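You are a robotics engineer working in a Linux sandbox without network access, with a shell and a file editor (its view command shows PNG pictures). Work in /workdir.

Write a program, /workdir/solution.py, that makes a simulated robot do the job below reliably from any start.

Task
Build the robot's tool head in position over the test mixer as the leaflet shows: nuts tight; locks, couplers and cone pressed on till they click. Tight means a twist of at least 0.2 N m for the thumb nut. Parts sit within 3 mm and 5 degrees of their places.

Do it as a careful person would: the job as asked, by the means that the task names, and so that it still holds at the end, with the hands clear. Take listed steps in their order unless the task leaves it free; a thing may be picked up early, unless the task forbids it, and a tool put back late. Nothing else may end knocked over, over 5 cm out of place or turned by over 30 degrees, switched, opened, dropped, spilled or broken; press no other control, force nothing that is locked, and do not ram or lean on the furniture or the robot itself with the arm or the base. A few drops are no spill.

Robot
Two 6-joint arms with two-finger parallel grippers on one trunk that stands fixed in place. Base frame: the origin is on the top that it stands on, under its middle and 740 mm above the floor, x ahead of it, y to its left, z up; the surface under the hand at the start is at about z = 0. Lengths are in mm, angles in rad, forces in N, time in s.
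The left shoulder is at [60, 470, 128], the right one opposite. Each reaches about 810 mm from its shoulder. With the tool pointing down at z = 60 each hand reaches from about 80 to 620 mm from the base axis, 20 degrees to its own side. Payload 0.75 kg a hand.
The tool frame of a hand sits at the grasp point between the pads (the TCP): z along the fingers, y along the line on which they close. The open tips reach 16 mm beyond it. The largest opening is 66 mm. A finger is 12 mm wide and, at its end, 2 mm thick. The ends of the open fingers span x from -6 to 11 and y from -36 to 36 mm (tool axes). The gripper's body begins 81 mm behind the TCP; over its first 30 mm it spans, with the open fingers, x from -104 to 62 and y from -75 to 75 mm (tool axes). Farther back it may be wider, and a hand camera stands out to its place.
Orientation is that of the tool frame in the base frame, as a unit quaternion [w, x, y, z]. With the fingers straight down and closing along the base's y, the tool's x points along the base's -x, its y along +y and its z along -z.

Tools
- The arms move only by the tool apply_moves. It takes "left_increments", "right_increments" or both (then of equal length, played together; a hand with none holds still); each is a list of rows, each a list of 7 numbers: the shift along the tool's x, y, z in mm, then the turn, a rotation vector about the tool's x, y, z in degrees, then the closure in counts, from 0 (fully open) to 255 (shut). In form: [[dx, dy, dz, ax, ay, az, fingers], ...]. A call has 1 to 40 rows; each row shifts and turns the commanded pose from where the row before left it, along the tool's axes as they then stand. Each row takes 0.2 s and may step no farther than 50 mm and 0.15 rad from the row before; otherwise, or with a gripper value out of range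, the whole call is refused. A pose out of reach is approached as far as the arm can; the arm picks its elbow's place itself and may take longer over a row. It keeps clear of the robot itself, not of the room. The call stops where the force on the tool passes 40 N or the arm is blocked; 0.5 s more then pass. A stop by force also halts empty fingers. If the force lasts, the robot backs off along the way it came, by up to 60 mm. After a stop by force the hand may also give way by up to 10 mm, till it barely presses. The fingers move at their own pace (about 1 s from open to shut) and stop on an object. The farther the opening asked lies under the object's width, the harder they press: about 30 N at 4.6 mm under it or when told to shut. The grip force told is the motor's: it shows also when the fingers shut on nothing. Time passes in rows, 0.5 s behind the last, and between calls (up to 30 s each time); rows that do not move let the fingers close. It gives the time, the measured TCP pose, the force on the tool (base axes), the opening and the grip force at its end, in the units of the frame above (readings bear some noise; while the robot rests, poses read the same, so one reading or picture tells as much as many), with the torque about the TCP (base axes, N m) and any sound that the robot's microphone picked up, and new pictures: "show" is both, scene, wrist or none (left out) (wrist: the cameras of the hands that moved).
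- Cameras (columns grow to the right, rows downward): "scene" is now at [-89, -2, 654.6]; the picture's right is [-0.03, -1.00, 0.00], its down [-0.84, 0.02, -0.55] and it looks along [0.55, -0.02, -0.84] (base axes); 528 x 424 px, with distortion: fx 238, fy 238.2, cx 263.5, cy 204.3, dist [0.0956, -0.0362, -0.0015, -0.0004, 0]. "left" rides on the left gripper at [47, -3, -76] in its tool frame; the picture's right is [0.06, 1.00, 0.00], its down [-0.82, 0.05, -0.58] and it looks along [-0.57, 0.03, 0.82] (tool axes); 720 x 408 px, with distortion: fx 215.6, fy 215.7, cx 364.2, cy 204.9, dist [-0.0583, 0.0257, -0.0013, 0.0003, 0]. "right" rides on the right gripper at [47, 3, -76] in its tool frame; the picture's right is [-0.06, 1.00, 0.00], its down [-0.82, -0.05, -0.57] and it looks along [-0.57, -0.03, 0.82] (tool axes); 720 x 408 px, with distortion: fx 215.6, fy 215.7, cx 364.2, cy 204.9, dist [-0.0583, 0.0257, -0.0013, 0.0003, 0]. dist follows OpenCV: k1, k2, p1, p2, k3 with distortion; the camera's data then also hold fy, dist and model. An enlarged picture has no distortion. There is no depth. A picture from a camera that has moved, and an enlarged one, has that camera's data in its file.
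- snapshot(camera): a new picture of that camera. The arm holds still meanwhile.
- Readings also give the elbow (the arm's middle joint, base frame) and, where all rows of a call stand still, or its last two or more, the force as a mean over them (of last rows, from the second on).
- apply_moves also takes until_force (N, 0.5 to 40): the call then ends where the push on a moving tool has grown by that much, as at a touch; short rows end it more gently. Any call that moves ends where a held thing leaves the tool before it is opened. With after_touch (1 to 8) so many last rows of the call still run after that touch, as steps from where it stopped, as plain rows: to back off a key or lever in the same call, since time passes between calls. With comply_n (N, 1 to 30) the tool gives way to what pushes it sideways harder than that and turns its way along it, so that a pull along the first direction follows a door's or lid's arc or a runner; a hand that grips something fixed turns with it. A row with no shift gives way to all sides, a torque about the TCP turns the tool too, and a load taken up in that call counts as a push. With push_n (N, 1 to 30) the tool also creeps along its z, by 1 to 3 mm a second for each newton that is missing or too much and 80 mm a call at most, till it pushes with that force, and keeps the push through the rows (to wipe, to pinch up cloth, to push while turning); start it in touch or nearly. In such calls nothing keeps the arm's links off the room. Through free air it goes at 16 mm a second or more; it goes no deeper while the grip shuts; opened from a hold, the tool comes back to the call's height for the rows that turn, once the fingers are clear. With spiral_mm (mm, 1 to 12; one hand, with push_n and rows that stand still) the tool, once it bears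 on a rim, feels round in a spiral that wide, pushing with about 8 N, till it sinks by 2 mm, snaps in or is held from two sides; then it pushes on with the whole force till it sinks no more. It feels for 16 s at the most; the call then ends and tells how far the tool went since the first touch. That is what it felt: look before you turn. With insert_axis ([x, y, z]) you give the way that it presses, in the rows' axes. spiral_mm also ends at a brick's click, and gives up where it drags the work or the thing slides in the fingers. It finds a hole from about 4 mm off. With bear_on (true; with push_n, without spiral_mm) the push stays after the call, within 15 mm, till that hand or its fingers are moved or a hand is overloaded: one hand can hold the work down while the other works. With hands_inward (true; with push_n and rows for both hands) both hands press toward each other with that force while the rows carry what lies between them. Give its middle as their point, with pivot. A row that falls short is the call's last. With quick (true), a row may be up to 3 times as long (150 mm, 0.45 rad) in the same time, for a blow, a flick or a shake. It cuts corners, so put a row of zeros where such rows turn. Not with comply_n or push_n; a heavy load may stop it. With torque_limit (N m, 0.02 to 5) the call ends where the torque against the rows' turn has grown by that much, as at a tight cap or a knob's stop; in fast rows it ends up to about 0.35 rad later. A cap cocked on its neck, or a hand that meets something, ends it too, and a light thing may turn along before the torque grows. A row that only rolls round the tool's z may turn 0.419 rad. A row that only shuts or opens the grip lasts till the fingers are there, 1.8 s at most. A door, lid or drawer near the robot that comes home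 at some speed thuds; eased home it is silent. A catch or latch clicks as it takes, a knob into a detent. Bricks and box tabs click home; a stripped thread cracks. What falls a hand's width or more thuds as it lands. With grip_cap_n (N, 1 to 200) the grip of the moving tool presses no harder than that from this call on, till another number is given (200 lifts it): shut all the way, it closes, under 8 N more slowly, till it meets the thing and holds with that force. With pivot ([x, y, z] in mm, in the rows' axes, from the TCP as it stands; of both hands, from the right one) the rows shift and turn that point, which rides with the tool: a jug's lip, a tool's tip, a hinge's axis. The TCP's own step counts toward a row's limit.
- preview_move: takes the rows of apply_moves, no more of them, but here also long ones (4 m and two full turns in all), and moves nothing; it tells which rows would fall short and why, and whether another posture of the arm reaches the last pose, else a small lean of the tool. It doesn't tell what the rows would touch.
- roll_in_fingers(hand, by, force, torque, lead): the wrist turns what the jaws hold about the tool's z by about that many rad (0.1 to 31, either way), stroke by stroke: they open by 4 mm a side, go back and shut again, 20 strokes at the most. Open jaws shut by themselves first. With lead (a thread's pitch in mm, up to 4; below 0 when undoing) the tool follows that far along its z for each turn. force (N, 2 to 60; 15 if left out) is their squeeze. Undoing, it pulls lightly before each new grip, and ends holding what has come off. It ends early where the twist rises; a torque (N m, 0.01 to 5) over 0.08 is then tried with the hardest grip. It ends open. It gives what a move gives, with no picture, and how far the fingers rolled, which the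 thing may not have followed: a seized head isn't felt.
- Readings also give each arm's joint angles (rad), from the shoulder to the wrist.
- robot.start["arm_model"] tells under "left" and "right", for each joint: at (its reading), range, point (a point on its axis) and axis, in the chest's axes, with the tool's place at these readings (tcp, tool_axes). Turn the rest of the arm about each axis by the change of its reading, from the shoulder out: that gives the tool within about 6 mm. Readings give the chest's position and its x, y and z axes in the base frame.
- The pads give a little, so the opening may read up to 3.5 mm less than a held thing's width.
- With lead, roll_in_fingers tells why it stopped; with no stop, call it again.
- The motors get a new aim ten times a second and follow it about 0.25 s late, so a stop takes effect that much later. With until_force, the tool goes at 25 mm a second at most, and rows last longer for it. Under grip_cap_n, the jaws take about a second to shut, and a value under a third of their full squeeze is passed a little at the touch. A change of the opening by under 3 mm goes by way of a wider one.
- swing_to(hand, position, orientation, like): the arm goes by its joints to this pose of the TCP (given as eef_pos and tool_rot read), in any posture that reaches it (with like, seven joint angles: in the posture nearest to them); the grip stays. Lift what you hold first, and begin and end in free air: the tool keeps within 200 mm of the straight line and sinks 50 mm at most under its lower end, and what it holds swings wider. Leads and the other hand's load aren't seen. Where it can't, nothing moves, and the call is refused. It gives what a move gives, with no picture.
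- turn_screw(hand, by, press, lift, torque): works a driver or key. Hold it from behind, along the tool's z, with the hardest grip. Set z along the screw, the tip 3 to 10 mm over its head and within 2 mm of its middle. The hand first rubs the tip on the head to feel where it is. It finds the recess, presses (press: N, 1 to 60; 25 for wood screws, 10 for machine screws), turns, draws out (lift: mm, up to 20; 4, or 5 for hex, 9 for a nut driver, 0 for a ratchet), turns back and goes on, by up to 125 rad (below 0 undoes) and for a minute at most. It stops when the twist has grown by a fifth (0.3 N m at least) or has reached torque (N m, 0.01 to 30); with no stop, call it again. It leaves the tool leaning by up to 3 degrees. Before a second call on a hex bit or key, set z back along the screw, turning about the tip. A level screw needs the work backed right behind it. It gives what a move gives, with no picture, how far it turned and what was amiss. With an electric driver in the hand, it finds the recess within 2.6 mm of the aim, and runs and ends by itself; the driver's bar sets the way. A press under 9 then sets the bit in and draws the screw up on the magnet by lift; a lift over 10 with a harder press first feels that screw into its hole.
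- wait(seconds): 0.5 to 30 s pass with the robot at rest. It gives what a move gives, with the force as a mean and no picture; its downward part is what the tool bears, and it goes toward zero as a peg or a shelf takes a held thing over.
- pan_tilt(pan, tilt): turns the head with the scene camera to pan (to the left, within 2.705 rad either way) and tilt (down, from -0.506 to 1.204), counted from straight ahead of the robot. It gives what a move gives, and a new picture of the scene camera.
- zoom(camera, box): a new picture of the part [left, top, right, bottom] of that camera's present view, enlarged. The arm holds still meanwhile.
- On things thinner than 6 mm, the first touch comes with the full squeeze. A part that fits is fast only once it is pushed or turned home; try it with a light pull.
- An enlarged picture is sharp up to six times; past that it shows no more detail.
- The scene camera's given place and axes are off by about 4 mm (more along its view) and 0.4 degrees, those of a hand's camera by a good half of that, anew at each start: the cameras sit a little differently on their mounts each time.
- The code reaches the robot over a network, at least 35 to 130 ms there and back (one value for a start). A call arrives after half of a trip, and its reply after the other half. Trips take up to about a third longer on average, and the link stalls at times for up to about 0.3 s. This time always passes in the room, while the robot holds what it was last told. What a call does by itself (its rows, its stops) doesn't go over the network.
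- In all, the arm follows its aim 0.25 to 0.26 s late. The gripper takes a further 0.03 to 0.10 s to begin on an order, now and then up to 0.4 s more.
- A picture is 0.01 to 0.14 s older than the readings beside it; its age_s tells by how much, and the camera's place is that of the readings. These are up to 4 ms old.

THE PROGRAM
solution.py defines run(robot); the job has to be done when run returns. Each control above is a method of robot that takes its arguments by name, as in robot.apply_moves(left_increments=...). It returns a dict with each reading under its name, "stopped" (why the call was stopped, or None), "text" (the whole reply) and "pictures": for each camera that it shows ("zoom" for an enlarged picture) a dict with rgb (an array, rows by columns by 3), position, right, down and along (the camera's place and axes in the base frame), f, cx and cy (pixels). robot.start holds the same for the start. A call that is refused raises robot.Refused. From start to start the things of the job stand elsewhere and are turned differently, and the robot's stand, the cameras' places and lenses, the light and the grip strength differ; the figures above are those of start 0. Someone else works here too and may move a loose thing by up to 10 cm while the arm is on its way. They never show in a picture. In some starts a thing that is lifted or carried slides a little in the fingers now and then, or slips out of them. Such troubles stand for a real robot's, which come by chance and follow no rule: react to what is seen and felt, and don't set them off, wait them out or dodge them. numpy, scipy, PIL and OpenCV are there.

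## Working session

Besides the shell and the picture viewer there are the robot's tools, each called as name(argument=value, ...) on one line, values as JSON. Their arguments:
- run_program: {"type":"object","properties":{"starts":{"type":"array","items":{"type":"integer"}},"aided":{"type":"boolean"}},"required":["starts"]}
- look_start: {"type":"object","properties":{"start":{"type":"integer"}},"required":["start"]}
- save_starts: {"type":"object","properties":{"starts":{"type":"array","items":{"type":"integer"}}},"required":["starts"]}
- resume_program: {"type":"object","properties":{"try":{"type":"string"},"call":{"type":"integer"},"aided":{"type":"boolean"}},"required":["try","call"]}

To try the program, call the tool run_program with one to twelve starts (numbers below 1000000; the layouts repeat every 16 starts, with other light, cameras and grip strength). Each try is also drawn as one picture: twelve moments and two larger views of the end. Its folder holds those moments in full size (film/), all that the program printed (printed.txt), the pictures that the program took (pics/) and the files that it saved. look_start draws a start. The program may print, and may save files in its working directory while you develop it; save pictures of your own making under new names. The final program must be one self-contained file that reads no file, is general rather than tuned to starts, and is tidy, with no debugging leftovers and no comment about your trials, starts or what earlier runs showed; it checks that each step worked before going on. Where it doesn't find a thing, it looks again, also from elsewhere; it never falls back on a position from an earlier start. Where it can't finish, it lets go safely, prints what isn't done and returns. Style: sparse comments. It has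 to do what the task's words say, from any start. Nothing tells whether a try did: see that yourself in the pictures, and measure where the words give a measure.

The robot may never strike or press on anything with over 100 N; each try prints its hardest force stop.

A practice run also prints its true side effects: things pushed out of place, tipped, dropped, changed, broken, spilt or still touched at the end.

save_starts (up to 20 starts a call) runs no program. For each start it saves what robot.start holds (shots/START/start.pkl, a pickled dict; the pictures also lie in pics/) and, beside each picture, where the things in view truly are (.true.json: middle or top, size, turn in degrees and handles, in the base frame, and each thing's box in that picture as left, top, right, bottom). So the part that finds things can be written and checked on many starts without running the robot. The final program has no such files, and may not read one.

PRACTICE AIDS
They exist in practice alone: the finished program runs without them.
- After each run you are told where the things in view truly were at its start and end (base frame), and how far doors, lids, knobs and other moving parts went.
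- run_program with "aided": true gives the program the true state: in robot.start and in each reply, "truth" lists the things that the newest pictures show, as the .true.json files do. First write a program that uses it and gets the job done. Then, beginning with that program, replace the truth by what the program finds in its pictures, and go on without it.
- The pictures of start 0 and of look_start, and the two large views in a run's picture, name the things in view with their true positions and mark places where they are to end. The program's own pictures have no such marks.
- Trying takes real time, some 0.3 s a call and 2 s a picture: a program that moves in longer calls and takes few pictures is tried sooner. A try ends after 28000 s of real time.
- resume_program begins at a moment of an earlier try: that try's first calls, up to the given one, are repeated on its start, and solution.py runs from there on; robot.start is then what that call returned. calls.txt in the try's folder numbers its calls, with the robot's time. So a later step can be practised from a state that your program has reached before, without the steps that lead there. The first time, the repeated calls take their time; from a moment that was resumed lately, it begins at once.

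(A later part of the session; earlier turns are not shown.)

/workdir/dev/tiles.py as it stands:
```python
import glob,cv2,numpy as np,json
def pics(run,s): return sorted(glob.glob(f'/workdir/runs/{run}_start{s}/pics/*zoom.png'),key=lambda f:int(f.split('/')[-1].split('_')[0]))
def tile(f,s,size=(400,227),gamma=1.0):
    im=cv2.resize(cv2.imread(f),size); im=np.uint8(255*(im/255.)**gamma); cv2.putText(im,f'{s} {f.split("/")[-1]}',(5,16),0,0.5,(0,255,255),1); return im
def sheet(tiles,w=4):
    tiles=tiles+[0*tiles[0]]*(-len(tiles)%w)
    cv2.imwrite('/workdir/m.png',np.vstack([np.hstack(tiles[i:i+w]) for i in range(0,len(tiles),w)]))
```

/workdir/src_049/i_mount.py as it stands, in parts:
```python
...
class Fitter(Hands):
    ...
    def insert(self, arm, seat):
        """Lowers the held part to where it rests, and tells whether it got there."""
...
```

View /workdir/m.png

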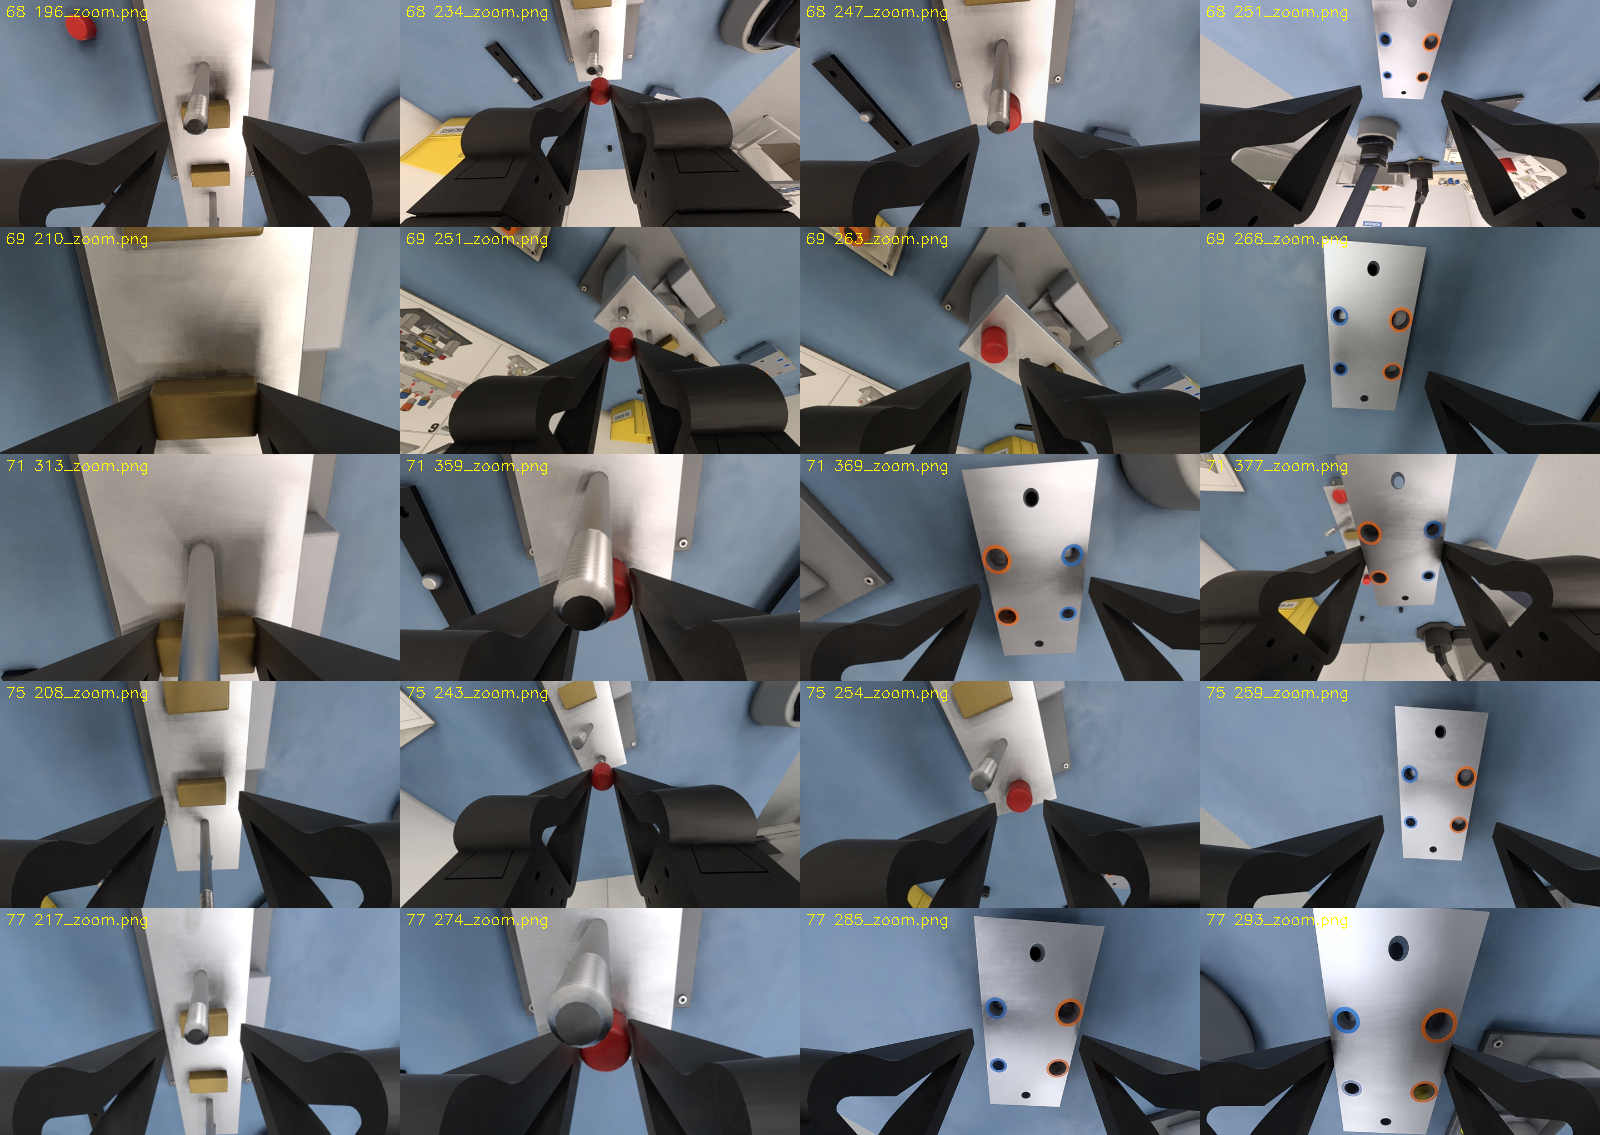

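```bash
cd /workdir && python3 - <<'E'
import sys; sys.path.insert(0,'dev')
from tiles import *
n=lambda f:int(f.split('/')[-1].split('_')[0])
P=pics('049',71); T=[tile(next(f for f in P if n(f)>313),71,gamma=0.8)]
P={n(f):f for f in pics('049',69)}
T+=[tile(P[k],69,gamma=0.8) for k in (215,283,330,351,477,556,606)]
sheet(T)
E
```

```text
(no output)
```

View /workdir/m.png

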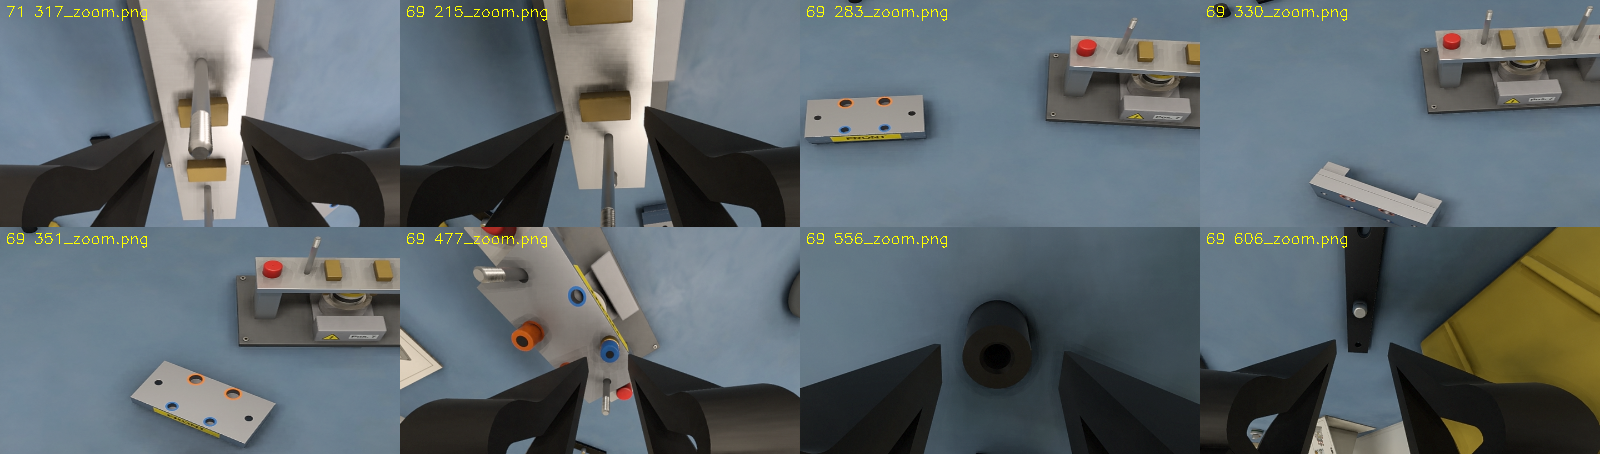

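run_program(starts=[79,80,81,82,83,84,85,86,87,88,89,90])

```text
start 79: the program ran to its end; ended at 1536 s after 870 calls; force stops 0; side effects: none; picture: runs/050_start79/film.png
truly, at the start (base frame, mm): setting vial middle [222.0, 164.0, 31.0], turned -60.0 degrees; carrier plate middle [346.0, 209.0, 43.0], turned -92.0 degrees; gripper finger middle [265.0, -185.0, 35.0], turned -90.0 degrees; gripper finger middle [265.0, -240.0, 35.0], turned -90.0 degrees; gripper body middle [132.0, 187.0, 17.0], turned -84.0 degrees; finger sensor middle [325.0, -185.0, 23.0], turned -90.0 degrees; spacer sleeve middle [253.0, 450.0, 10.0], turned -93.0 degrees; finger sensor middle [325.0, -240.0, 23.0], turned -90.0 degrees; spacer sleeve middle [189.0, 431.0, 10.0], turned -61.0 degrees; flange bar middle [502.0, 151.0, 10.0], turned -105.0 degrees; air coupler middle [265.0, -305.0, 26.0], turned -90.0 degrees; thumb nut middle [132.0, -341.0, 7.0], turned -56.0 degrees; dock lock middle [491.0, -128.0, 9.0], turned -85.0 degrees; air coupler middle [325.0, -305.0, 26.0], turned -90.0 degrees; thumb nut middle [371.0, -365.0, 7.0], turned -79.0 degrees; dock lock middle [359.0, -128.0, 9.0], turned -58.0 degrees
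truly, at the end (base frame, mm): setting vial middle [291.0, 0.0, 47.0], turned -60.0 degrees; carrier plate middle [290.0, 1.0, 137.0], turned 90.0 degrees; gripper finger middle [290.0, -23.0, 87.0], turned -90.0 degrees; gripper finger middle [291.0, 25.0, 87.0], turned 90.0 degrees; gripper body middle [290.0, 1.0, 121.0], turned -90.0 degrees; finger sensor middle [312.0, -19.0, 140.0], turned -75.0 degrees; spacer sleeve middle [290.0, 48.0, 148.0], turned -168.0 degrees; finger sensor middle [312.0, 21.0, 140.0], turned -45.0 degrees; spacer sleeve middle [290.0, -48.0, 148.0], turned -109.0 degrees; flange bar middle [291.0, 0.0, 168.0], turned -90.0 degrees; air coupler middle [269.0, -19.0, 144.0], turned -45.0 degrees; thumb nut middle [290.0, 49.0, 173.0], turned 12.0 degrees; dock lock middle [290.0, 82.0, 113.0], turned -26.0 degrees; air coupler middle [269.0, 21.0, 144.0], turned -75.0 degrees; thumb nut middle [290.0, -47.0, 173.0], turned -27.0 degrees; dock lock middle [290.0, -82.0, 113.0], turned 110.0 degrees
Trying again because the flange bar is not where it was.

start 80: the program ran to its end; ended at 1406 s after 845 calls; force stops 0; side effects: none; picture: runs/050_start80/film.png
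truly, at the start (base frame, mm): setting vial middle [157.0, 101.0, 31.0], turned -98.0 degrees; carrier plate middle [370.0, 206.0, 43.0], turned -95.0 degrees; gripper finger middle [265.0, -235.0, 35.0], turned -90.0 degrees; gripper finger middle [265.0, -290.0, 35.0], turned -90.0 degrees; gripper body middle [264.0, 251.0, 17.0], turned -95.0 degrees; finger sensor middle [325.0, -235.0, 23.0], turned -90.0 degrees; spacer sleeve middle [162.0, 383.0, 10.0], turned -127.0 degrees; finger sensor middle [325.0, -290.0, 23.0], turned -90.0 degrees; spacer sleeve middle [387.0, 334.0, 10.0], turned -66.0 degrees; flange bar middle [459.0, 194.0, 10.0], turned -88.0 degrees; air coupler middle [265.0, -355.0, 26.0], turned -90.0 degrees; thumb nut middle [231.0, -458.0, 7.0], turned -99.0 degrees; dock lock middle [417.0, -146.0, 9.0], turned -73.0 degrees; air coupler middle [325.0, -355.0, 26.0], turned -90.0 degrees; thumb nut middle [323.0, -507.0, 7.0], turned -100.0 degrees; dock lock middle [415.0, -317.0, 9.0], turned -114.0 degrees
truly, at the end (base frame, mm): setting vial middle [290.0, -50.0, 47.0], turned -83.0 degrees; carrier plate middle [289.0, -51.0, 137.0], turned -90.0 degrees; gripper finger middle [289.0, -27.0, 87.0], turned -90.0 degrees; gripper finger middle [290.0, -75.0, 87.0], turned -90.0 degrees; gripper body middle [290.0, -51.0, 121.0], turned -90.0 degrees; finger sensor middle [311.0, -31.0, 140.0], turned -44.0 degrees; spacer sleeve middle [290.0, -98.0, 148.0], turned -142.0 degrees; finger sensor middle [311.0, -71.0, 140.0], turned -59.0 degrees; spacer sleeve middle [290.0, -3.0, 148.0], turned -125.0 degrees; flange bar middle [290.0, -50.0, 168.0], turned -90.0 degrees; air coupler middle [268.0, -31.0, 144.0], turned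 -74.0 degrees; thumb nut middle [289.0, -99.0, 173.0], turned -79.0 degrees; dock lock middle [290.0, -132.0, 113.0], turned -26.0 degrees; air coupler middle [268.0, -71.0, 144.0], turned -29.0 degrees; thumb nut middle [289.0, -3.0, 173.0], turned -64.0 degrees; dock lock middle [290.0, 32.0, 113.0], turned -83.0 degrees

start 81: the program ran to its end; ended at 1646 s after 967 calls; force stops 0; side effects: none; picture: runs/050_start81/film.png
truly, at the start (base frame, mm): setting vial middle [181.0, 67.0, 31.0], turned -97.0 degrees; carrier plate middle [355.0, 135.0, 43.0], turned -92.0 degrees; gripper finger middle [265.0, -285.0, 35.0], turned -90.0 degrees; gripper finger middle [265.0, -340.0, 35.0], turned -90.0 degrees; gripper body middle [159.0, 186.0, 17.0], turned -82.0 degrees; finger sensor middle [325.0, -285.0, 23.0], turned -90.0 degrees; spacer sleeve middle [243.0, 325.0, 10.0], turned -66.0 degrees; finger sensor middle [325.0, -340.0, 23.0], turned -90.0 degrees; spacer sleeve middle [428.0, 238.0, 10.0], turned -54.0 degrees; flange bar middle [455.0, 41.0, 10.0], turned -92.0 degrees; air coupler middle [265.0, -405.0, 26.0], turned -90.0 degrees; thumb nut middle [177.0, -397.0, 7.0], turned -119.0 degrees; dock lock middle [410.0, -296.0, 9.0], turned -89.0 degrees; air coupler middle [325.0, -405.0, 26.0], turned -90.0 degrees; thumb nut middle [218.0, -533.0, 7.0], turned -87.0 degrees; dock lock middle [425.0, -217.0, 9.0], turned -100.0 degrees
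truly, at the end (base frame, mm): setting vial middle [289.0, -101.0, 47.0], turned -111.0 degrees; carrier plate middle [290.0, -100.0, 137.0], turned 90.0 degrees; gripper finger middle [290.0, -76.0, 87.0], turned 90.0 degrees; gripper finger middle [289.0, -124.0, 87.0], turned -90.0 degrees; gripper body middle [290.0, -100.0, 121.0], turned -90.0 degrees; finger sensor middle [311.0, -81.0, 140.0], turned 1.0 degrees; spacer sleeve middle [290.0, -148.0, 148.0], turned -82.0 degrees; finger sensor middle [312.0, -120.0, 140.0], turned -60.0 degrees; spacer sleeve middle [291.0, -52.0, 148.0], turned -87.0 degrees; flange bar middle [290.0, -101.0, 168.0], turned -91.0 degrees; air coupler middle [269.0, -80.0, 144.0], turned -45.0 degrees; thumb nut middle [290.0, -148.0, 173.0], turned -113.0 degrees; dock lock middle [290.0, -18.0, 113.0], turned -58.0 degrees; air coupler middle [269.0, -120.0, 144.0], turned -15.0 degrees; thumb nut middle [290.0, -52.0, 173.0], turned -19.0 degrees; dock lock middle [290.0, -182.0, 113.0], turned -40.0 degrees
Trying again because the carrier plate slipped from the fingers.

start 82: the program ran to its end; ended at 1496 s after 913 calls; force stops 0; side effects: none; picture: runs/050_start82/film.png
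truly, at the start (base frame, mm): setting vial middle [237.0, 107.0, 31.0], turned -95.0 degrees; carrier plate middle [348.0, 143.0, 43.0], turned -79.0 degrees; gripper finger middle [265.0, -285.0, 35.0], turned -90.0 degrees; gripper finger middle [265.0, -340.0, 35.0], turned -90.0 degrees; gripper body middle [147.0, 141.0, 17.0], turned -78.0 degrees; finger sensor middle [325.0, -285.0, 23.0], turned -90.0 degrees; spacer sleeve middle [385.0, 292.0, 10.0], turned -79.0 degrees; finger sensor middle [325.0, -340.0, 23.0], turned -90.0 degrees; spacer sleeve middle [202.0, 302.0, 10.0], turned -60.0 degrees; flange bar middle [491.0, 106.0, 10.0], turned -53.0 degrees; air coupler middle [265.0, -405.0, 26.0], turned -90.0 degrees; thumb nut middle [272.0, -529.0, 7.0], turned -113.0 degrees; dock lock middle [453.0, -266.0, 9.0], turned -98.0 degrees; air coupler middle [325.0, -405.0, 26.0], turned -90.0 degrees; thumb nut middle [370.0, -549.0, 7.0], turned -57.0 degrees; dock lock middle [377.0, -384.0, 9.0], turned -115.0 degrees
truly, at the end (base frame, mm): setting vial middle [291.0, -99.0, 47.0], turned -96.0 degrees; carrier plate middle [290.0, -100.0, 137.0], turned -90.0 degrees; gripper finger middle [290.0, -123.0, 87.0], turned 89.0 degrees; gripper finger middle [291.0, -76.0, 87.0], turned -90.0 degrees; gripper body middle [290.0, -100.0, 121.0], turned -90.0 degrees; finger sensor middle [312.0, -119.0, 140.0], turned -60.0 degrees; spacer sleeve middle [290.0, -52.0, 148.0], turned -170.0 degrees; finger sensor middle [311.0, -80.0, 140.0], turned 0.0 degrees; spacer sleeve middle [290.0, -147.0, 148.0], turned -77.0 degrees; flange bar middle [291.0, -100.0, 168.0], turned -90.0 degrees; air coupler middle [269.0, -120.0, 144.0], turned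 -16.0 degrees; thumb nut middle [290.0, -52.0, 173.0], turned -64.0 degrees; dock lock middle [290.0, -18.0, 113.0], turned -37.0 degrees; air coupler middle [269.0, -80.0, 144.0], turned -44.0 degrees; thumb nut middle [290.0, -148.0, 173.0], turned -7.0 degrees; dock lock middle [290.0, -182.0, 113.0], turned -39.0 degrees

start 83: the program ran to its end; ended at 1433 s after 881 calls; force stops 0; side effects: none; picture: runs/050_start83/film.png
truly, at the start (base frame, mm): setting vial middle [240.0, 61.0, 31.0], turned -91.0 degrees; carrier plate middle [325.0, 120.0, 43.0], turned -81.0 degrees; gripper finger middle [265.0, -285.0, 35.0], turned -90.0 degrees; gripper finger middle [265.0, -340.0, 35.0], turned -90.0 degrees; gripper body middle [141.0, 107.0, 17.0], turned -77.0 degrees; finger sensor middle [325.0, -285.0, 23.0], turned -90.0 degrees; spacer sleeve middle [225.0, 192.0, 10.0], turned -98.0 degrees; finger sensor middle [325.0, -340.0, 23.0], turned -90.0 degrees; spacer sleeve middle [242.0, 273.0, 10.0], turned -121.0 degrees; flange bar middle [497.0, 56.0, 10.0], turned -128.0 degrees; air coupler middle [265.0, -405.0, 26.0], turned -90.0 degrees; thumb nut middle [171.0, -398.0, 7.0], turned -116.0 degrees; dock lock middle [436.0, -196.0, 9.0], turned -55.0 degrees; air coupler middle [325.0, -405.0, 26.0], turned -90.0 degrees; thumb nut middle [205.0, -453.0, 7.0], turned -57.0 degrees; dock lock middle [438.0, -295.0, 9.0], turned -73.0 degrees
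truly, at the end (base frame, mm): setting vial middle [290.0, -100.0, 47.0], turned -106.0 degrees; carrier plate middle [290.0, -100.0, 137.0], turned -90.0 degrees; gripper finger middle [289.0, -124.0, 87.0], turned 90.0 degrees; gripper finger middle [290.0, -76.0, 87.0], turned -90.0 degrees; gripper body middle [290.0, -100.0, 121.0], turned -90.0 degrees; finger sensor middle [312.0, -120.0, 140.0], turned -59.0 degrees; spacer sleeve middle [290.0, -52.0, 148.0], turned -157.0 degrees; finger sensor middle [312.0, -80.0, 140.0], turned 0.0 degrees; spacer sleeve middle [290.0, -148.0, 148.0], turned -123.0 degrees; flange bar middle [290.0, -101.0, 168.0], turned -90.0 degrees; air coupler middle [269.0, -80.0, 144.0], turned -45.0 degrees; thumb nut middle [290.0, -148.0, 173.0], turned -109.0 degrees; dock lock middle [290.0, -182.0, 113.0], turned -10.0 degrees; air coupler middle [269.0, -120.0, 144.0], turned -15.0 degrees; thumb nut middle [290.0, -52.0, 173.0], turned -38.0 degrees; dock lock middle [290.0, -18.0, 113.0], turned -42.0 degrees

start 84: the program ran to its end; ended at 1568 s after 920 calls; force stops 6, the hardest at 40 N; side effects: none; picture: runs/050_start84/film.png
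truly, at the start (base frame, mm): setting vial middle [321.0, 17.0, 31.0], turned -113.0 degrees; carrier plate middle [304.0, 197.0, 43.0], turned -94.0 degrees; gripper finger middle [215.0, -235.0, 35.0], turned -90.0 degrees; gripper finger middle [215.0, -290.0, 35.0], turned -90.0 degrees; gripper body middle [117.0, 188.0, 17.0], turned -107.0 degrees; finger sensor middle [275.0, -235.0, 23.0], turned -90.0 degrees; spacer sleeve middle [177.0, 315.0, 10.0], turned -100.0 degrees; finger sensor middle [275.0, -290.0, 23.0], turned -90.0 degrees; spacer sleeve middle [226.0, 392.0, 10.0], turned -93.0 degrees; flange bar middle [411.0, 82.0, 10.0], turned -76.0 degrees; air coupler middle [215.0, -355.0, 26.0], turned -90.0 degrees; thumb nut middle [76.0, -334.0, 7.0], turned -58.0 degrees; dock lock middle [350.0, -121.0, 9.0], turned -110.0 degrees; air coupler middle [275.0, -355.0, 26.0], turned -90.0 degrees; thumb nut middle [262.0, -449.0, 7.0], turned -129.0 degrees; dock lock middle [327.0, -300.0, 9.0], turned -69.0 degrees
truly, at the end (base frame, mm): setting vial middle [241.0, -50.0, 47.0], turned -143.0 degrees; carrier plate middle [240.0, -49.0, 137.0], turned 90.0 degrees; gripper finger middle [240.0, -73.0, 87.0], turned -90.0 degrees; gripper finger middle [240.0, -26.0, 87.0], turned -90.0 degrees; gripper body middle [240.0, -49.0, 121.0], turned -90.0 degrees; finger sensor middle [262.0, -28.0, 140.0], turned -29.0 degrees; spacer sleeve middle [240.0, -2.0, 148.0], turned -115.0 degrees; finger sensor middle [261.0, -68.0, 140.0], turned -75.0 degrees; spacer sleeve middle [240.0, -97.0, 148.0], turned 23.0 degrees; flange bar middle [240.0, -50.0, 168.0], turned -90.0 degrees; air coupler middle [218.0, -29.0, 144.0], turned -60.0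 degrees; thumb nut middle [240.0, -1.0, 173.0], turned -83.0 degrees; dock lock middle [240.0, -132.0, 113.0], turned -35.0 degrees; air coupler middle [218.0, -69.0, 144.0], turned -30.0 degrees; thumb nut middle [240.0, -97.0, 173.0], turned -168.0 degrees; dock lock middle [240.0, 32.0, 113.0], turned 21.0 degrees
Trying again because the left hand does not get to its place.

start 85: the program ran to its end; ended at 1548 s after 912 calls; force stops 0; side effects: none; picture: runs/050_start85/film.png
truly, at the start (base frame, mm): setting vial middle [378.0, -53.0, 31.0], turned -74.0 degrees; carrier plate middle [341.0, 95.0, 43.0], turned -105.0 degrees; gripper finger middle [265.0, -335.0, 35.0], turned -90.0 degrees; gripper finger middle [265.0, -390.0, 35.0], turned -90.0 degrees; gripper body middle [209.0, 151.0, 17.0], turned -79.0 degrees; finger sensor middle [325.0, -335.0, 23.0], turned -90.0 degrees; spacer sleeve middle [365.0, 303.0, 10.0], turned -125.0 degrees; finger sensor middle [325.0, -390.0, 23.0], turned -90.0 degrees; spacer sleeve middle [449.0, 204.0, 10.0], turned -89.0 degrees; flange bar middle [505.0, 110.0, 10.0], turned -65.0 degrees; air coupler middle [265.0, -455.0, 26.0], turned -90.0 degrees; thumb nut middle [244.0, -542.0, 7.0], turned -82.0 degrees; dock lock middle [339.0, -269.0, 9.0], turned -116.0 degrees; air coupler middle [325.0, -455.0, 26.0], turned -90.0 degrees; thumb nut middle [398.0, -582.0, 7.0], turned -67.0 degrees; dock lock middle [381.0, -291.0, 9.0], turned -104.0 degrees
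truly, at the end (base frame, mm): setting vial middle [291.0, -150.0, 47.0], turned -59.0 degrees; carrier plate middle [290.0, -149.0, 137.0], turned -90.0 degrees; gripper finger middle [290.0, -125.0, 87.0], turned 90.0 degrees; gripper body middle [290.0, -149.0, 121.0], turned -90.0 degrees; finger sensor middle [311.0, -169.0, 140.0], turned -76.0 degrees; spacer sleeve middle [290.0, -102.0, 148.0], turned -157.0 degrees; finger sensor middle [311.0, -129.0, 140.0], turned 23.0 degrees; spacer sleeve middle [289.0, -198.0, 148.0], turned -87.0 degrees; flange bar middle [290.0, -149.0, 168.0], turned -90.0 degrees; air coupler middle [269.0, -128.0, 144.0], turned -31.0 degrees; thumb nut middle [290.0, -101.0, 173.0], turned -38.0 degrees; dock lock middle [290.0, -232.0, 113.0], turned -161.0 degrees; air coupler middle [268.0, -168.0, 144.0], turned -1.0 degrees; thumb nut middle [290.0, -197.0, 173.0], turned 10.0 degrees; dock lock middle [290.0, -68.0, 113.0], turned -15.0 degrees; changer cone middle [290.0, -149.0, 182.0], turned -91.0 degrees

start 86: the program ran to its end; ended at 1431 s after 849 calls; force stops 0; side effects: none; picture: runs/050_start86/film.png
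truly, at the start (base frame, mm): setting vial middle [241.0, 59.0, 31.0], turned -75.0 degrees; carrier plate middle [359.0, 162.0, 43.0], turned -93.0 degrees; gripper finger middle [265.0, -285.0, 35.0], turned -90.0 degrees; gripper finger middle [265.0, -340.0, 35.0], turned -90.0 degrees; gripper body middle [151.0, 192.0, 17.0], turned -105.0 degrees; finger sensor middle [325.0, -285.0, 23.0], turned -90.0 degrees; spacer sleeve middle [185.0, 311.0, 10.0], turned -58.0 degrees; finger sensor middle [325.0, -340.0, 23.0], turned -90.0 degrees; spacer sleeve middle [377.0, 345.0, 10.0], turned -80.0 degrees; flange bar middle [445.0, 196.0, 10.0], turned -107.0 degrees; air coupler middle [265.0, -405.0, 26.0], turned -90.0 degrees; thumb nut middle [271.0, -555.0, 7.0], turned -78.0 degrees; dock lock middle [382.0, -247.0, 9.0], turned -52.0 degrees; air coupler middle [325.0, -405.0, 26.0], turned -90.0 degrees; thumb nut middle [239.0, -473.0, 7.0], turned -113.0 degrees; dock lock middle [432.0, -353.0, 9.0], turned -108.0 degrees
truly, at the end (base frame, mm): setting vial middle [291.0, -99.0, 47.0], turned -90.0 degrees; carrier plate middle [290.0, -99.0, 137.0], turned -90.0 degrees; gripper finger middle [291.0, -76.0, 87.0], turned 89.0 degrees; gripper finger middle [290.0, -124.0, 87.0], turned -91.0 degrees; gripper body middle [290.0, -99.0, 121.0], turned -90.0 degrees; finger sensor middle [312.0, -119.0, 140.0], turned -60.0 degrees; finger sensor middle [312.0, -79.0, 140.0], turned 0.0 degrees; spacer sleeve middle [290.0, -52.0, 148.0], turned 174.0 degrees; flange bar middle [290.0, -99.0, 168.0], turned -90.0 degrees; air coupler middle [269.0, -79.0, 144.0], turned -45.0 degrees; thumb nut middle [290.0, -147.0, 173.0], turned -25.0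 degrees; dock lock middle [290.0, -18.0, 113.0], turned 38.0 degrees; air coupler middle [268.0, -119.0, 144.0], turned -15.0 degrees; thumb nut middle [290.0, -51.0, 173.0], turned -168.0 degrees; dock lock middle [290.0, -182.0, 113.0], turned -167.0 degrees; changer cone middle [290.0, -99.0, 182.0], turned -95.0 degrees

start 87: the program ran to its end; ended at 1796 s after 1012 calls; force stops 0; side effects: none; picture: runs/050_start87/film.png
truly, at the start (base frame, mm): setting vial middle [291.0, 47.0, 31.0], turned -90.0 degrees; carrier plate middle [327.0, 185.0, 43.0], turned -94.0 degrees; gripper finger middle [265.0, -285.0, 35.0], turned -90.0 degrees; gripper finger middle [265.0, -340.0, 35.0], turned -90.0 degrees; gripper body middle [120.0, 49.0, 17.0], turned -109.0 degrees; finger sensor middle [325.0, -285.0, 23.0], turned -90.0 degrees; spacer sleeve middle [232.0, 251.0, 10.0], turned -112.0 degrees; finger sensor middle [325.0, -340.0, 23.0], turned -90.0 degrees; spacer sleeve middle [418.0, 309.0, 10.0], turned -74.0 degrees; flange bar middle [424.0, 20.0, 10.0], turned -87.0 degrees; air coupler middle [265.0, -405.0, 26.0], turned -90.0 degrees; thumb nut middle [215.0, -441.0, 7.0], turned -128.0 degrees; dock lock middle [402.0, -268.0, 9.0], turned -51.0 degrees; air coupler middle [325.0, -405.0, 26.0], turned -90.0 degrees; thumb nut middle [356.0, -555.0, 7.0], turned -93.0 degrees; dock lock middle [415.0, -343.0, 9.0], turned -62.0 degrees
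truly, at the end (base frame, mm): setting vial middle [290.0, -101.0, 47.0], turned -105.0 degrees; carrier plate middle [290.0, -99.0, 137.0], turned 90.0 degrees; gripper finger middle [290.0, -123.0, 87.0], turned 90.0 degrees; gripper finger middle [291.0, -75.0, 87.0], turned -90.0 degrees; gripper body middle [291.0, -100.0, 121.0], turned -90.0 degrees; finger sensor middle [312.0, -120.0, 140.0], turned -60.0 degrees; spacer sleeve middle [290.0, -147.0, 148.0], turned -116.0 degrees; finger sensor middle [312.0, -79.0, 140.0], turned 2.0 degrees; spacer sleeve middle [291.0, -52.0, 148.0], turned -90.0 degrees; flange bar middle [290.0, -100.0, 168.0], turned -91.0 degrees; air coupler middle [269.0, -119.0, 144.0], turned -15.0 degrees; thumb nut middle [290.0, -147.0, 173.0], turned -106.0 degrees; dock lock middle [290.0, -18.0, 113.0], turned -2.0 degrees; air coupler middle [269.0, -79.0, 144.0], turned -44.0 degrees; thumb nut middle [290.0, -51.0, 173.0], turned -39.0 degrees; dock lock middle [290.0, -182.0, 113.0], turned -2.0 degrees
Trying again because the changer cone slipped from the fingers.

start 88: the program ran to its end; ended at 1591 s after 917 calls; force stops 0; side effects: none; picture: runs/050_start88/film.png
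truly, at the start (base frame, mm): setting vial middle [255.0, 42.0, 31.0], turned -117.0 degrees; carrier plate middle [349.0, 182.0, 43.0], turned -100.0 degrees; gripper finger middle [265.0, -285.0, 35.0], turned -90.0 degrees; gripper finger middle [265.0, -340.0, 35.0], turned -90.0 degrees; gripper body middle [142.0, 102.0, 17.0], turned -73.0 degrees; finger sensor middle [325.0, -285.0, 23.0], turned -90.0 degrees; spacer sleeve middle [138.0, 229.0, 10.0], turned -62.0 degrees; finger sensor middle [325.0, -340.0, 23.0], turned -90.0 degrees; spacer sleeve middle [232.0, 354.0, 10.0], turned -65.0 degrees; flange bar middle [558.0, 31.0, 10.0], turned -100.0 degrees; air coupler middle [265.0, -405.0, 26.0], turned -90.0 degrees; thumb nut middle [192.0, -496.0, 7.0], turned -97.0 degrees; dock lock middle [343.0, -224.0, 9.0], turned -89.0 degrees; air coupler middle [325.0, -405.0, 26.0], turned -90.0 degrees; thumb nut middle [302.0, -484.0, 7.0], turned -66.0 degrees; dock lock middle [428.0, -333.0, 9.0], turned -60.0 degrees
truly, at the end (base frame, mm): setting vial middle [291.0, -99.0, 47.0], turned -147.0 degrees; carrier plate middle [290.0, -101.0, 137.0], turned -90.0 degrees; gripper finger middle [290.0, -77.0, 87.0], turned 89.0 degrees; gripper finger middle [290.0, -124.0, 87.0], turned -90.0 degrees; gripper body middle [290.0, -100.0, 121.0], turned -90.0 degrees; finger sensor middle [312.0, -80.0, 140.0], turned 0.0 degrees; spacer sleeve middle [290.0, -53.0, 148.0], turned -8.0 degrees; finger sensor middle [312.0, -120.0, 140.0], turned -59.0 degrees; spacer sleeve middle [290.0, -148.0, 148.0], turned -94.0 degrees; flange bar middle [289.0, -100.0, 168.0], turned -90.0 degrees; air coupler middle [269.0, -120.0, 144.0], turned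 -11.0 degrees; thumb nut middle [290.0, -149.0, 173.0], turned -43.0 degrees; dock lock middle [290.0, -182.0, 113.0], turned 91.0 degrees; air coupler middle [269.0, -80.0, 144.0], turned -45.0 degrees; thumb nut middle [290.0, -53.0, 173.0], turned -102.0 degrees; dock lock middle [290.0, -18.0, 113.0], turned 16.0 degrees
Trying again because the flange bar slipped from the fingers.

start 89: the program ran to its end; ended at 3872 s after 1205 calls; force stops 1, the hardest at 47 N; side effects: none; picture: runs/050_start89/film.png
truly, at the start (base frame, mm): setting vial middle [178.0, 65.0, 31.0], turned -65.0 degrees; carrier plate middle [350.0, 220.0, 43.0], turned -75.0 degrees; gripper finger middle [265.0, -235.0, 35.0], turned -90.0 degrees; gripper finger middle [265.0, -290.0, 35.0], turned -90.0 degrees; gripper body middle [160.0, 241.0, 17.0], turned -61.0 degrees; finger sensor middle [325.0, -235.0, 23.0], turned -90.0 degrees; spacer sleeve middle [182.0, 334.0, 10.0], turned -92.0 degrees; finger sensor middle [325.0, -290.0, 23.0], turned -90.0 degrees; spacer sleeve middle [284.0, 366.0, 10.0], turned -116.0 degrees; flange bar middle [487.0, 228.0, 10.0], turned -106.0 degrees; air coupler middle [265.0, -355.0, 26.0], turned -90.0 degrees; thumb nut middle [241.0, -440.0, 7.0], turned -101.0 degrees; dock lock middle [364.0, -247.0, 9.0], turned -78.0 degrees; air coupler middle [325.0, -355.0, 26.0], turned -90.0 degrees; thumb nut middle [372.0, -476.0, 7.0], turned -102.0 degrees; dock lock middle [445.0, -284.0, 9.0], turned -114.0 degrees
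truly, at the end (base frame, mm): setting vial middle [291.0, -50.0, 47.0], turned -79.0 degrees; carrier plate middle [243.0, -60.0, 128.0], turned -55.0 degrees; gripper finger middle [265.0, -235.0, 35.0], turned -90.0 degrees; gripper finger middle [265.0, -290.0, 35.0], turned -90.0 degrees; gripper body middle [160.0, 241.0, 17.0], turned -61.0 degrees; finger sensor middle [325.0, -235.0, 23.0], turned -90.0 degrees; spacer sleeve middle [182.0, 334.0, 10.0], turned -92.0 degrees; finger sensor middle [325.0, -290.0, 23.0], turned -90.0 degrees; spacer sleeve middle [284.0, 366.0, 10.0], turned -116.0 degrees; flange bar middle [487.0, 228.0, 10.0], turned -106.0 degrees; air coupler middle [265.0, -355.0, 26.0], turned -90.0 degrees; thumb nut middle [241.0, -440.0, 7.0], turned -101.0 degrees; dock lock middle [364.0, -247.0, 9.0], turned -78.0 degrees; air coupler middle [325.0, -355.0, 26.0], turned -90.0 degrees; thumb nut middle [372.0, -476.0, 7.0], turned -102.0 degrees; dock lock middle [445.0, -284.0, 9.0], turned -114.0 degrees
Trying again because the carrier plate slipped from the fingers.
Trying again because the right arm was held up: stopped in row 7 (right hand): the force on the tool passed its limit at 47 N (the readings are from after the stop); the commanded pose is now the measured one.
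Trying again because the carrier plate does not get to its seat.
Trying again because the carrier plate does not get to its seat.
Trying again because the carrier plate does not get to its seat.
Trying again because the carrier plate is not where it was.
Stopped because the carrier plate does not get to its seat. Not mounted or not fast: 1 carrier plate, 2 gripper finger, 2 dock lock, 1 gripper body, 2 finger sensor, 2 air coupler, 2 spacer sleeve, 1 flange bar, 2 thumb nut, 1 changer cone

start 90: the program ran to its end; ended at 1477 s after 910 calls; force stops 0; side effects: none; picture: runs/050_start90/film.png
truly, at the start (base frame, mm): setting vial middle [198.0, 48.0, 31.0], turned -77.0 degrees; carrier plate middle [348.0, 183.0, 43.0], turned -89.0 degrees; gripper finger middle [265.0, -285.0, 35.0], turned -90.0 degrees; gripper finger middle [265.0, -340.0, 35.0], turned -90.0 degrees; gripper body middle [258.0, 195.0, 17.0], turned -73.0 degrees; finger sensor middle [325.0, -285.0, 23.0], turned -90.0 degrees; spacer sleeve middle [192.0, 339.0, 10.0], turned -116.0 degrees; finger sensor middle [325.0, -340.0, 23.0], turned -90.0 degrees; spacer sleeve middle [442.0, 232.0, 10.0], turned -79.0 degrees; flange bar middle [465.0, 129.0, 10.0], turned -104.0 degrees; air coupler middle [265.0, -405.0, 26.0], turned -90.0 degrees; thumb nut middle [194.0, -490.0, 7.0], turned -54.0 degrees; dock lock middle [336.0, -219.0, 9.0], turned -64.0 degrees; air coupler middle [325.0, -405.0, 26.0], turned -90.0 degrees; thumb nut middle [353.0, -486.0, 7.0], turned -109.0 degrees; dock lock middle [457.0, -257.0, 9.0], turned -70.0 degrees
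truly, at the end (base frame, mm): setting vial middle [290.0, -100.0, 47.0], turned -92.0 degrees; carrier plate middle [290.0, -100.0, 137.0], turned -90.0 degrees; gripper body middle [290.0, -99.0, 121.0], turned -90.0 degrees; finger sensor middle [312.0, -80.0, 140.0], turned 0.0 degrees; spacer sleeve middle [290.0, -148.0, 148.0], turned -123.0 degrees; finger sensor middle [312.0, -119.0, 140.0], turned -60.0 degrees; spacer sleeve middle [291.0, -52.0, 148.0], turned -96.0 degrees; flange bar middle [291.0, -100.0, 168.0], turned -90.0 degrees; air coupler middle [269.0, -79.0, 144.0], turned -45.0 degrees; thumb nut middle [290.0, -148.0, 173.0], turned -21.0 degrees; dock lock middle [290.0, -18.0, 113.0], turned -64.0 degrees; air coupler middle [269.0, -119.0, 144.0], turned -15.0 degrees; thumb nut middle [290.0, -52.0, 173.0], turned 3.0 degrees; dock lock middle [290.0, -182.0, 113.0], turned -70.0 degrees; changer cone middle [291.0, -100.0, 182.0], turned -61.0 degrees; tool head leaflet middle [596.0, -432.0, 133.0], turned -90.0 degrees
```

```bash
cd /workdir && md5sum solution.py runs/050_start90/solution.py && python3 - <<'E'
import sys; sys.path.insert(0,'dev')
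from tiles import *
import shutil
n=lambda f:int(f.split('/')[-1].split('_')[0])
T=[tile(pics('050',s)[-1],s,gamma=0.8) for s in range(79,91) if s!=89]
for s in (85,90):
    P=pics('050',s)
    for i,f in enumerate(P):
        im=cv2.resize(cv2.imread(f),(180,102)).astype(int); b,g,r=im[...,0],im[...,1],im[...,2]
        if ((r>2.2*g)&(r>2.2*b)&(r>60)&(abs(g-b)<14)).mean()>0.02: break
    T+=[tile(P[k],s,gamma=0.8) for k in (i-2,i-1)]
sheet(T); shutil.copy('m.png','m_cones.png')
T=[]
for s,a,b in ((84,6,2),(89,3,9)):
    P=pics('050',s); k=sorted(n(f) for f in glob.glob(f'runs/050_start{s}/pics/*scene.png') if n(f)>10)[0]
    i=max(j for j,f in enumerate(P) if n(f)<k)+1
    T+=[tile(f,s,gamma=0.8) for f in P[i-a:i+b]]
sheet(T); shutil.copy('m.png','m_trouble.png')
E
L=$(grep -n pan_tilt runs/050_start84/calls.txt | sed -n 2p | cut -d: -f1); sed -n "$((L-30)),${L}p" runs/050_start84/calls.txt | cut -c1-200; grep -v 'apply_moves$\|zoom$\|swing_to$\|pan_tilt$' runs/050_start84/calls.txt | cut -c1-200 | head
```

```text
0ae807ef59c153cd3265eb8538af7b8e  solution.py
0ae807ef59c153cd3265eb8538af7b8e  runs/050_start90/solution.py
232 390.0 s zoom
233 391.5 s apply_moves
234 392.2 s swing_to
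235 395.2 s apply_moves
236 395.3 s zoom
237 399.0 s apply_moves
238 399.0 s zoom
239 403.0 s apply_moves
240 404.1 s apply_moves
241 404.2 s zoom
242 405.4 s apply_moves
243 406.6 s apply_moves
244 407.7 s apply_moves
245 408.9 s apply_moves
246 410.0 s apply_moves
247 411.2 s apply_moves
248 412.3 s apply_moves
249 413.6 s apply_moves
250 414.7 s apply_moves
251 415.8 s apply_moves
252 417.0 s apply_moves
253 423.7 s apply_moves
254 423.8 s zoom
255 424.8 s apply_moves
256 426.1 s apply_moves
257 427.3 s apply_moves
258 428.2 s apply_moves
259 429.8 s apply_moves
260 431.9 s apply_moves
261 437.9 s apply_moves
262 439.0 s pan_tilt
```

View /workdir/m_cones.png

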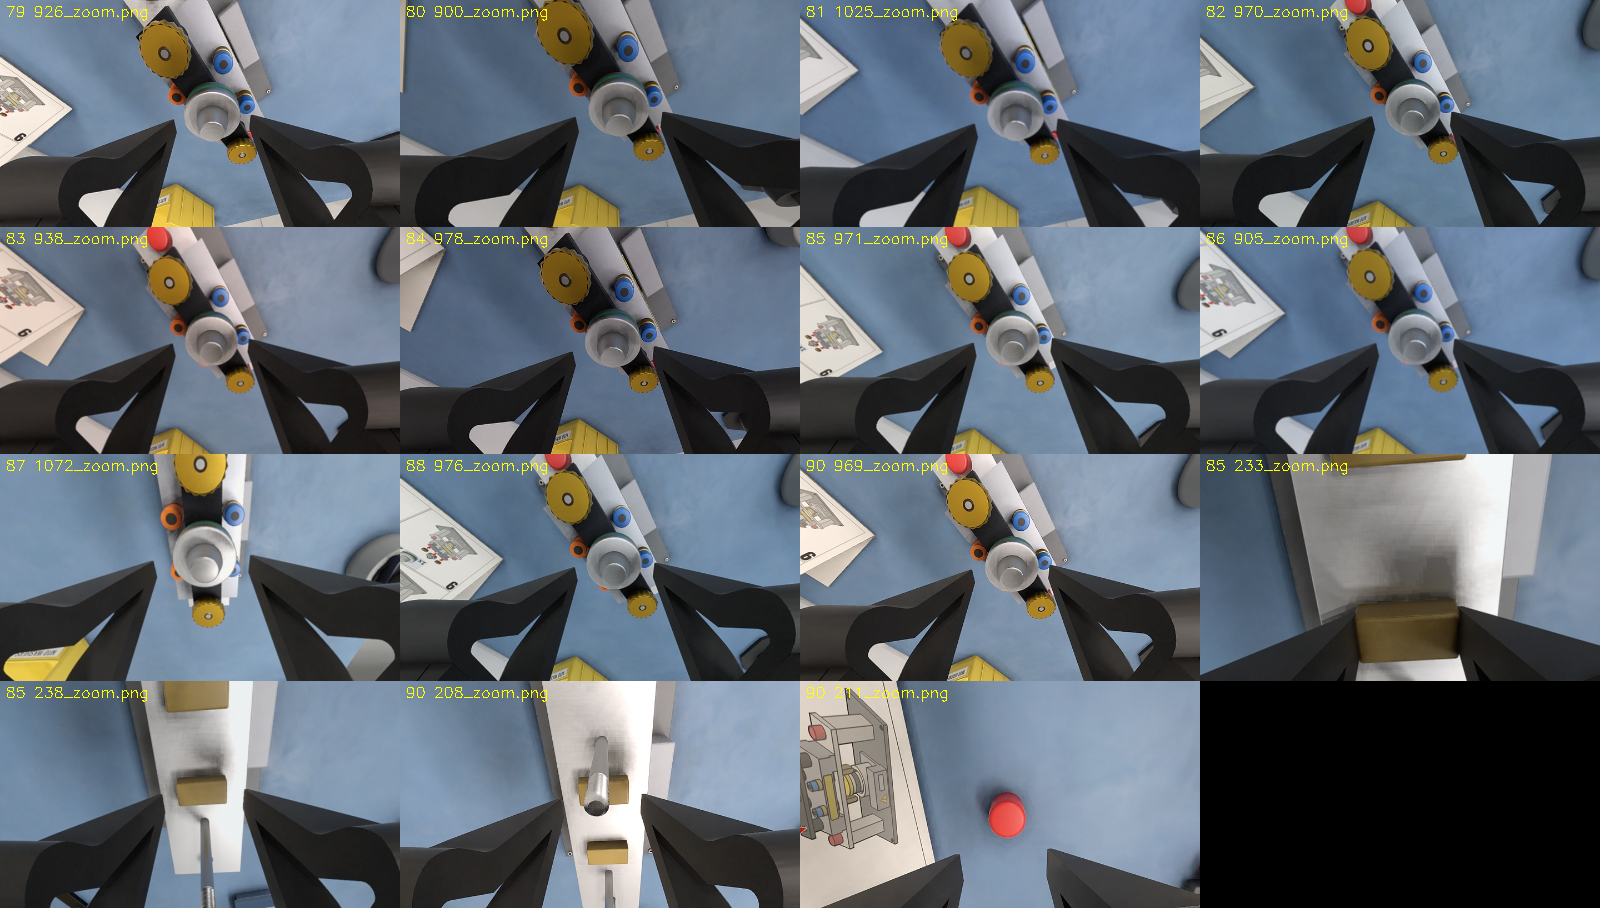

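View /workdir/m_trouble.png

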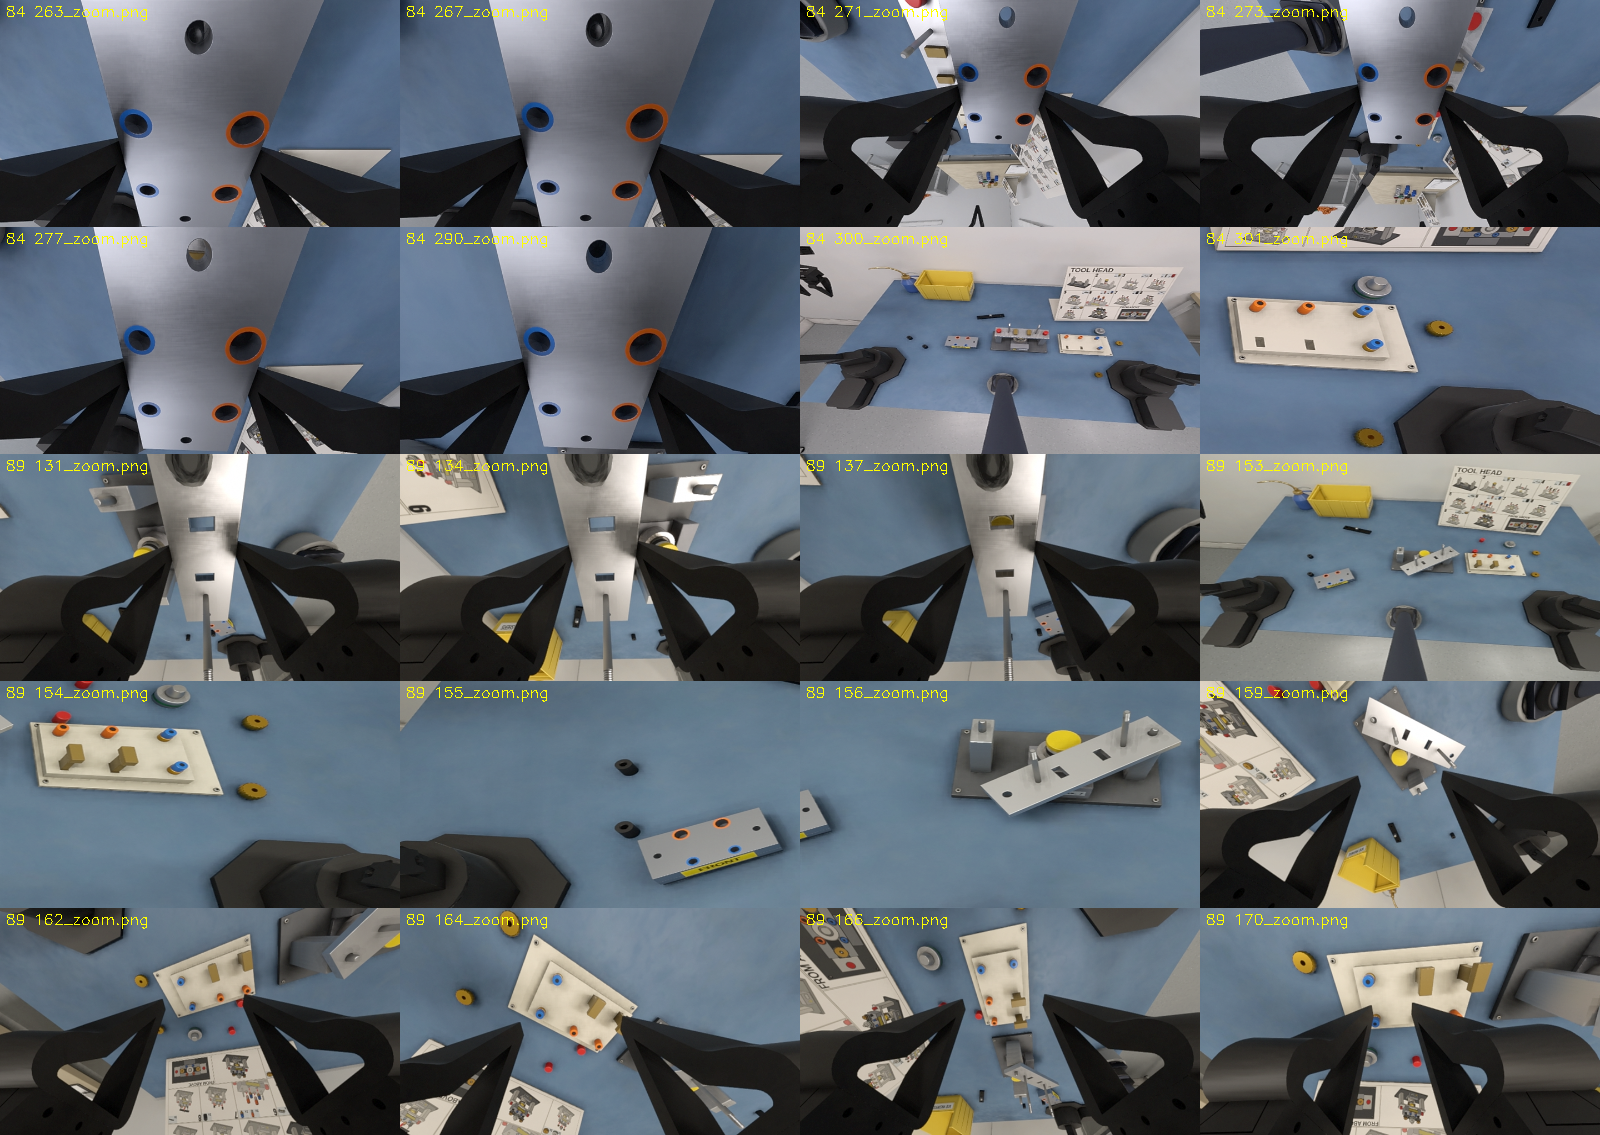

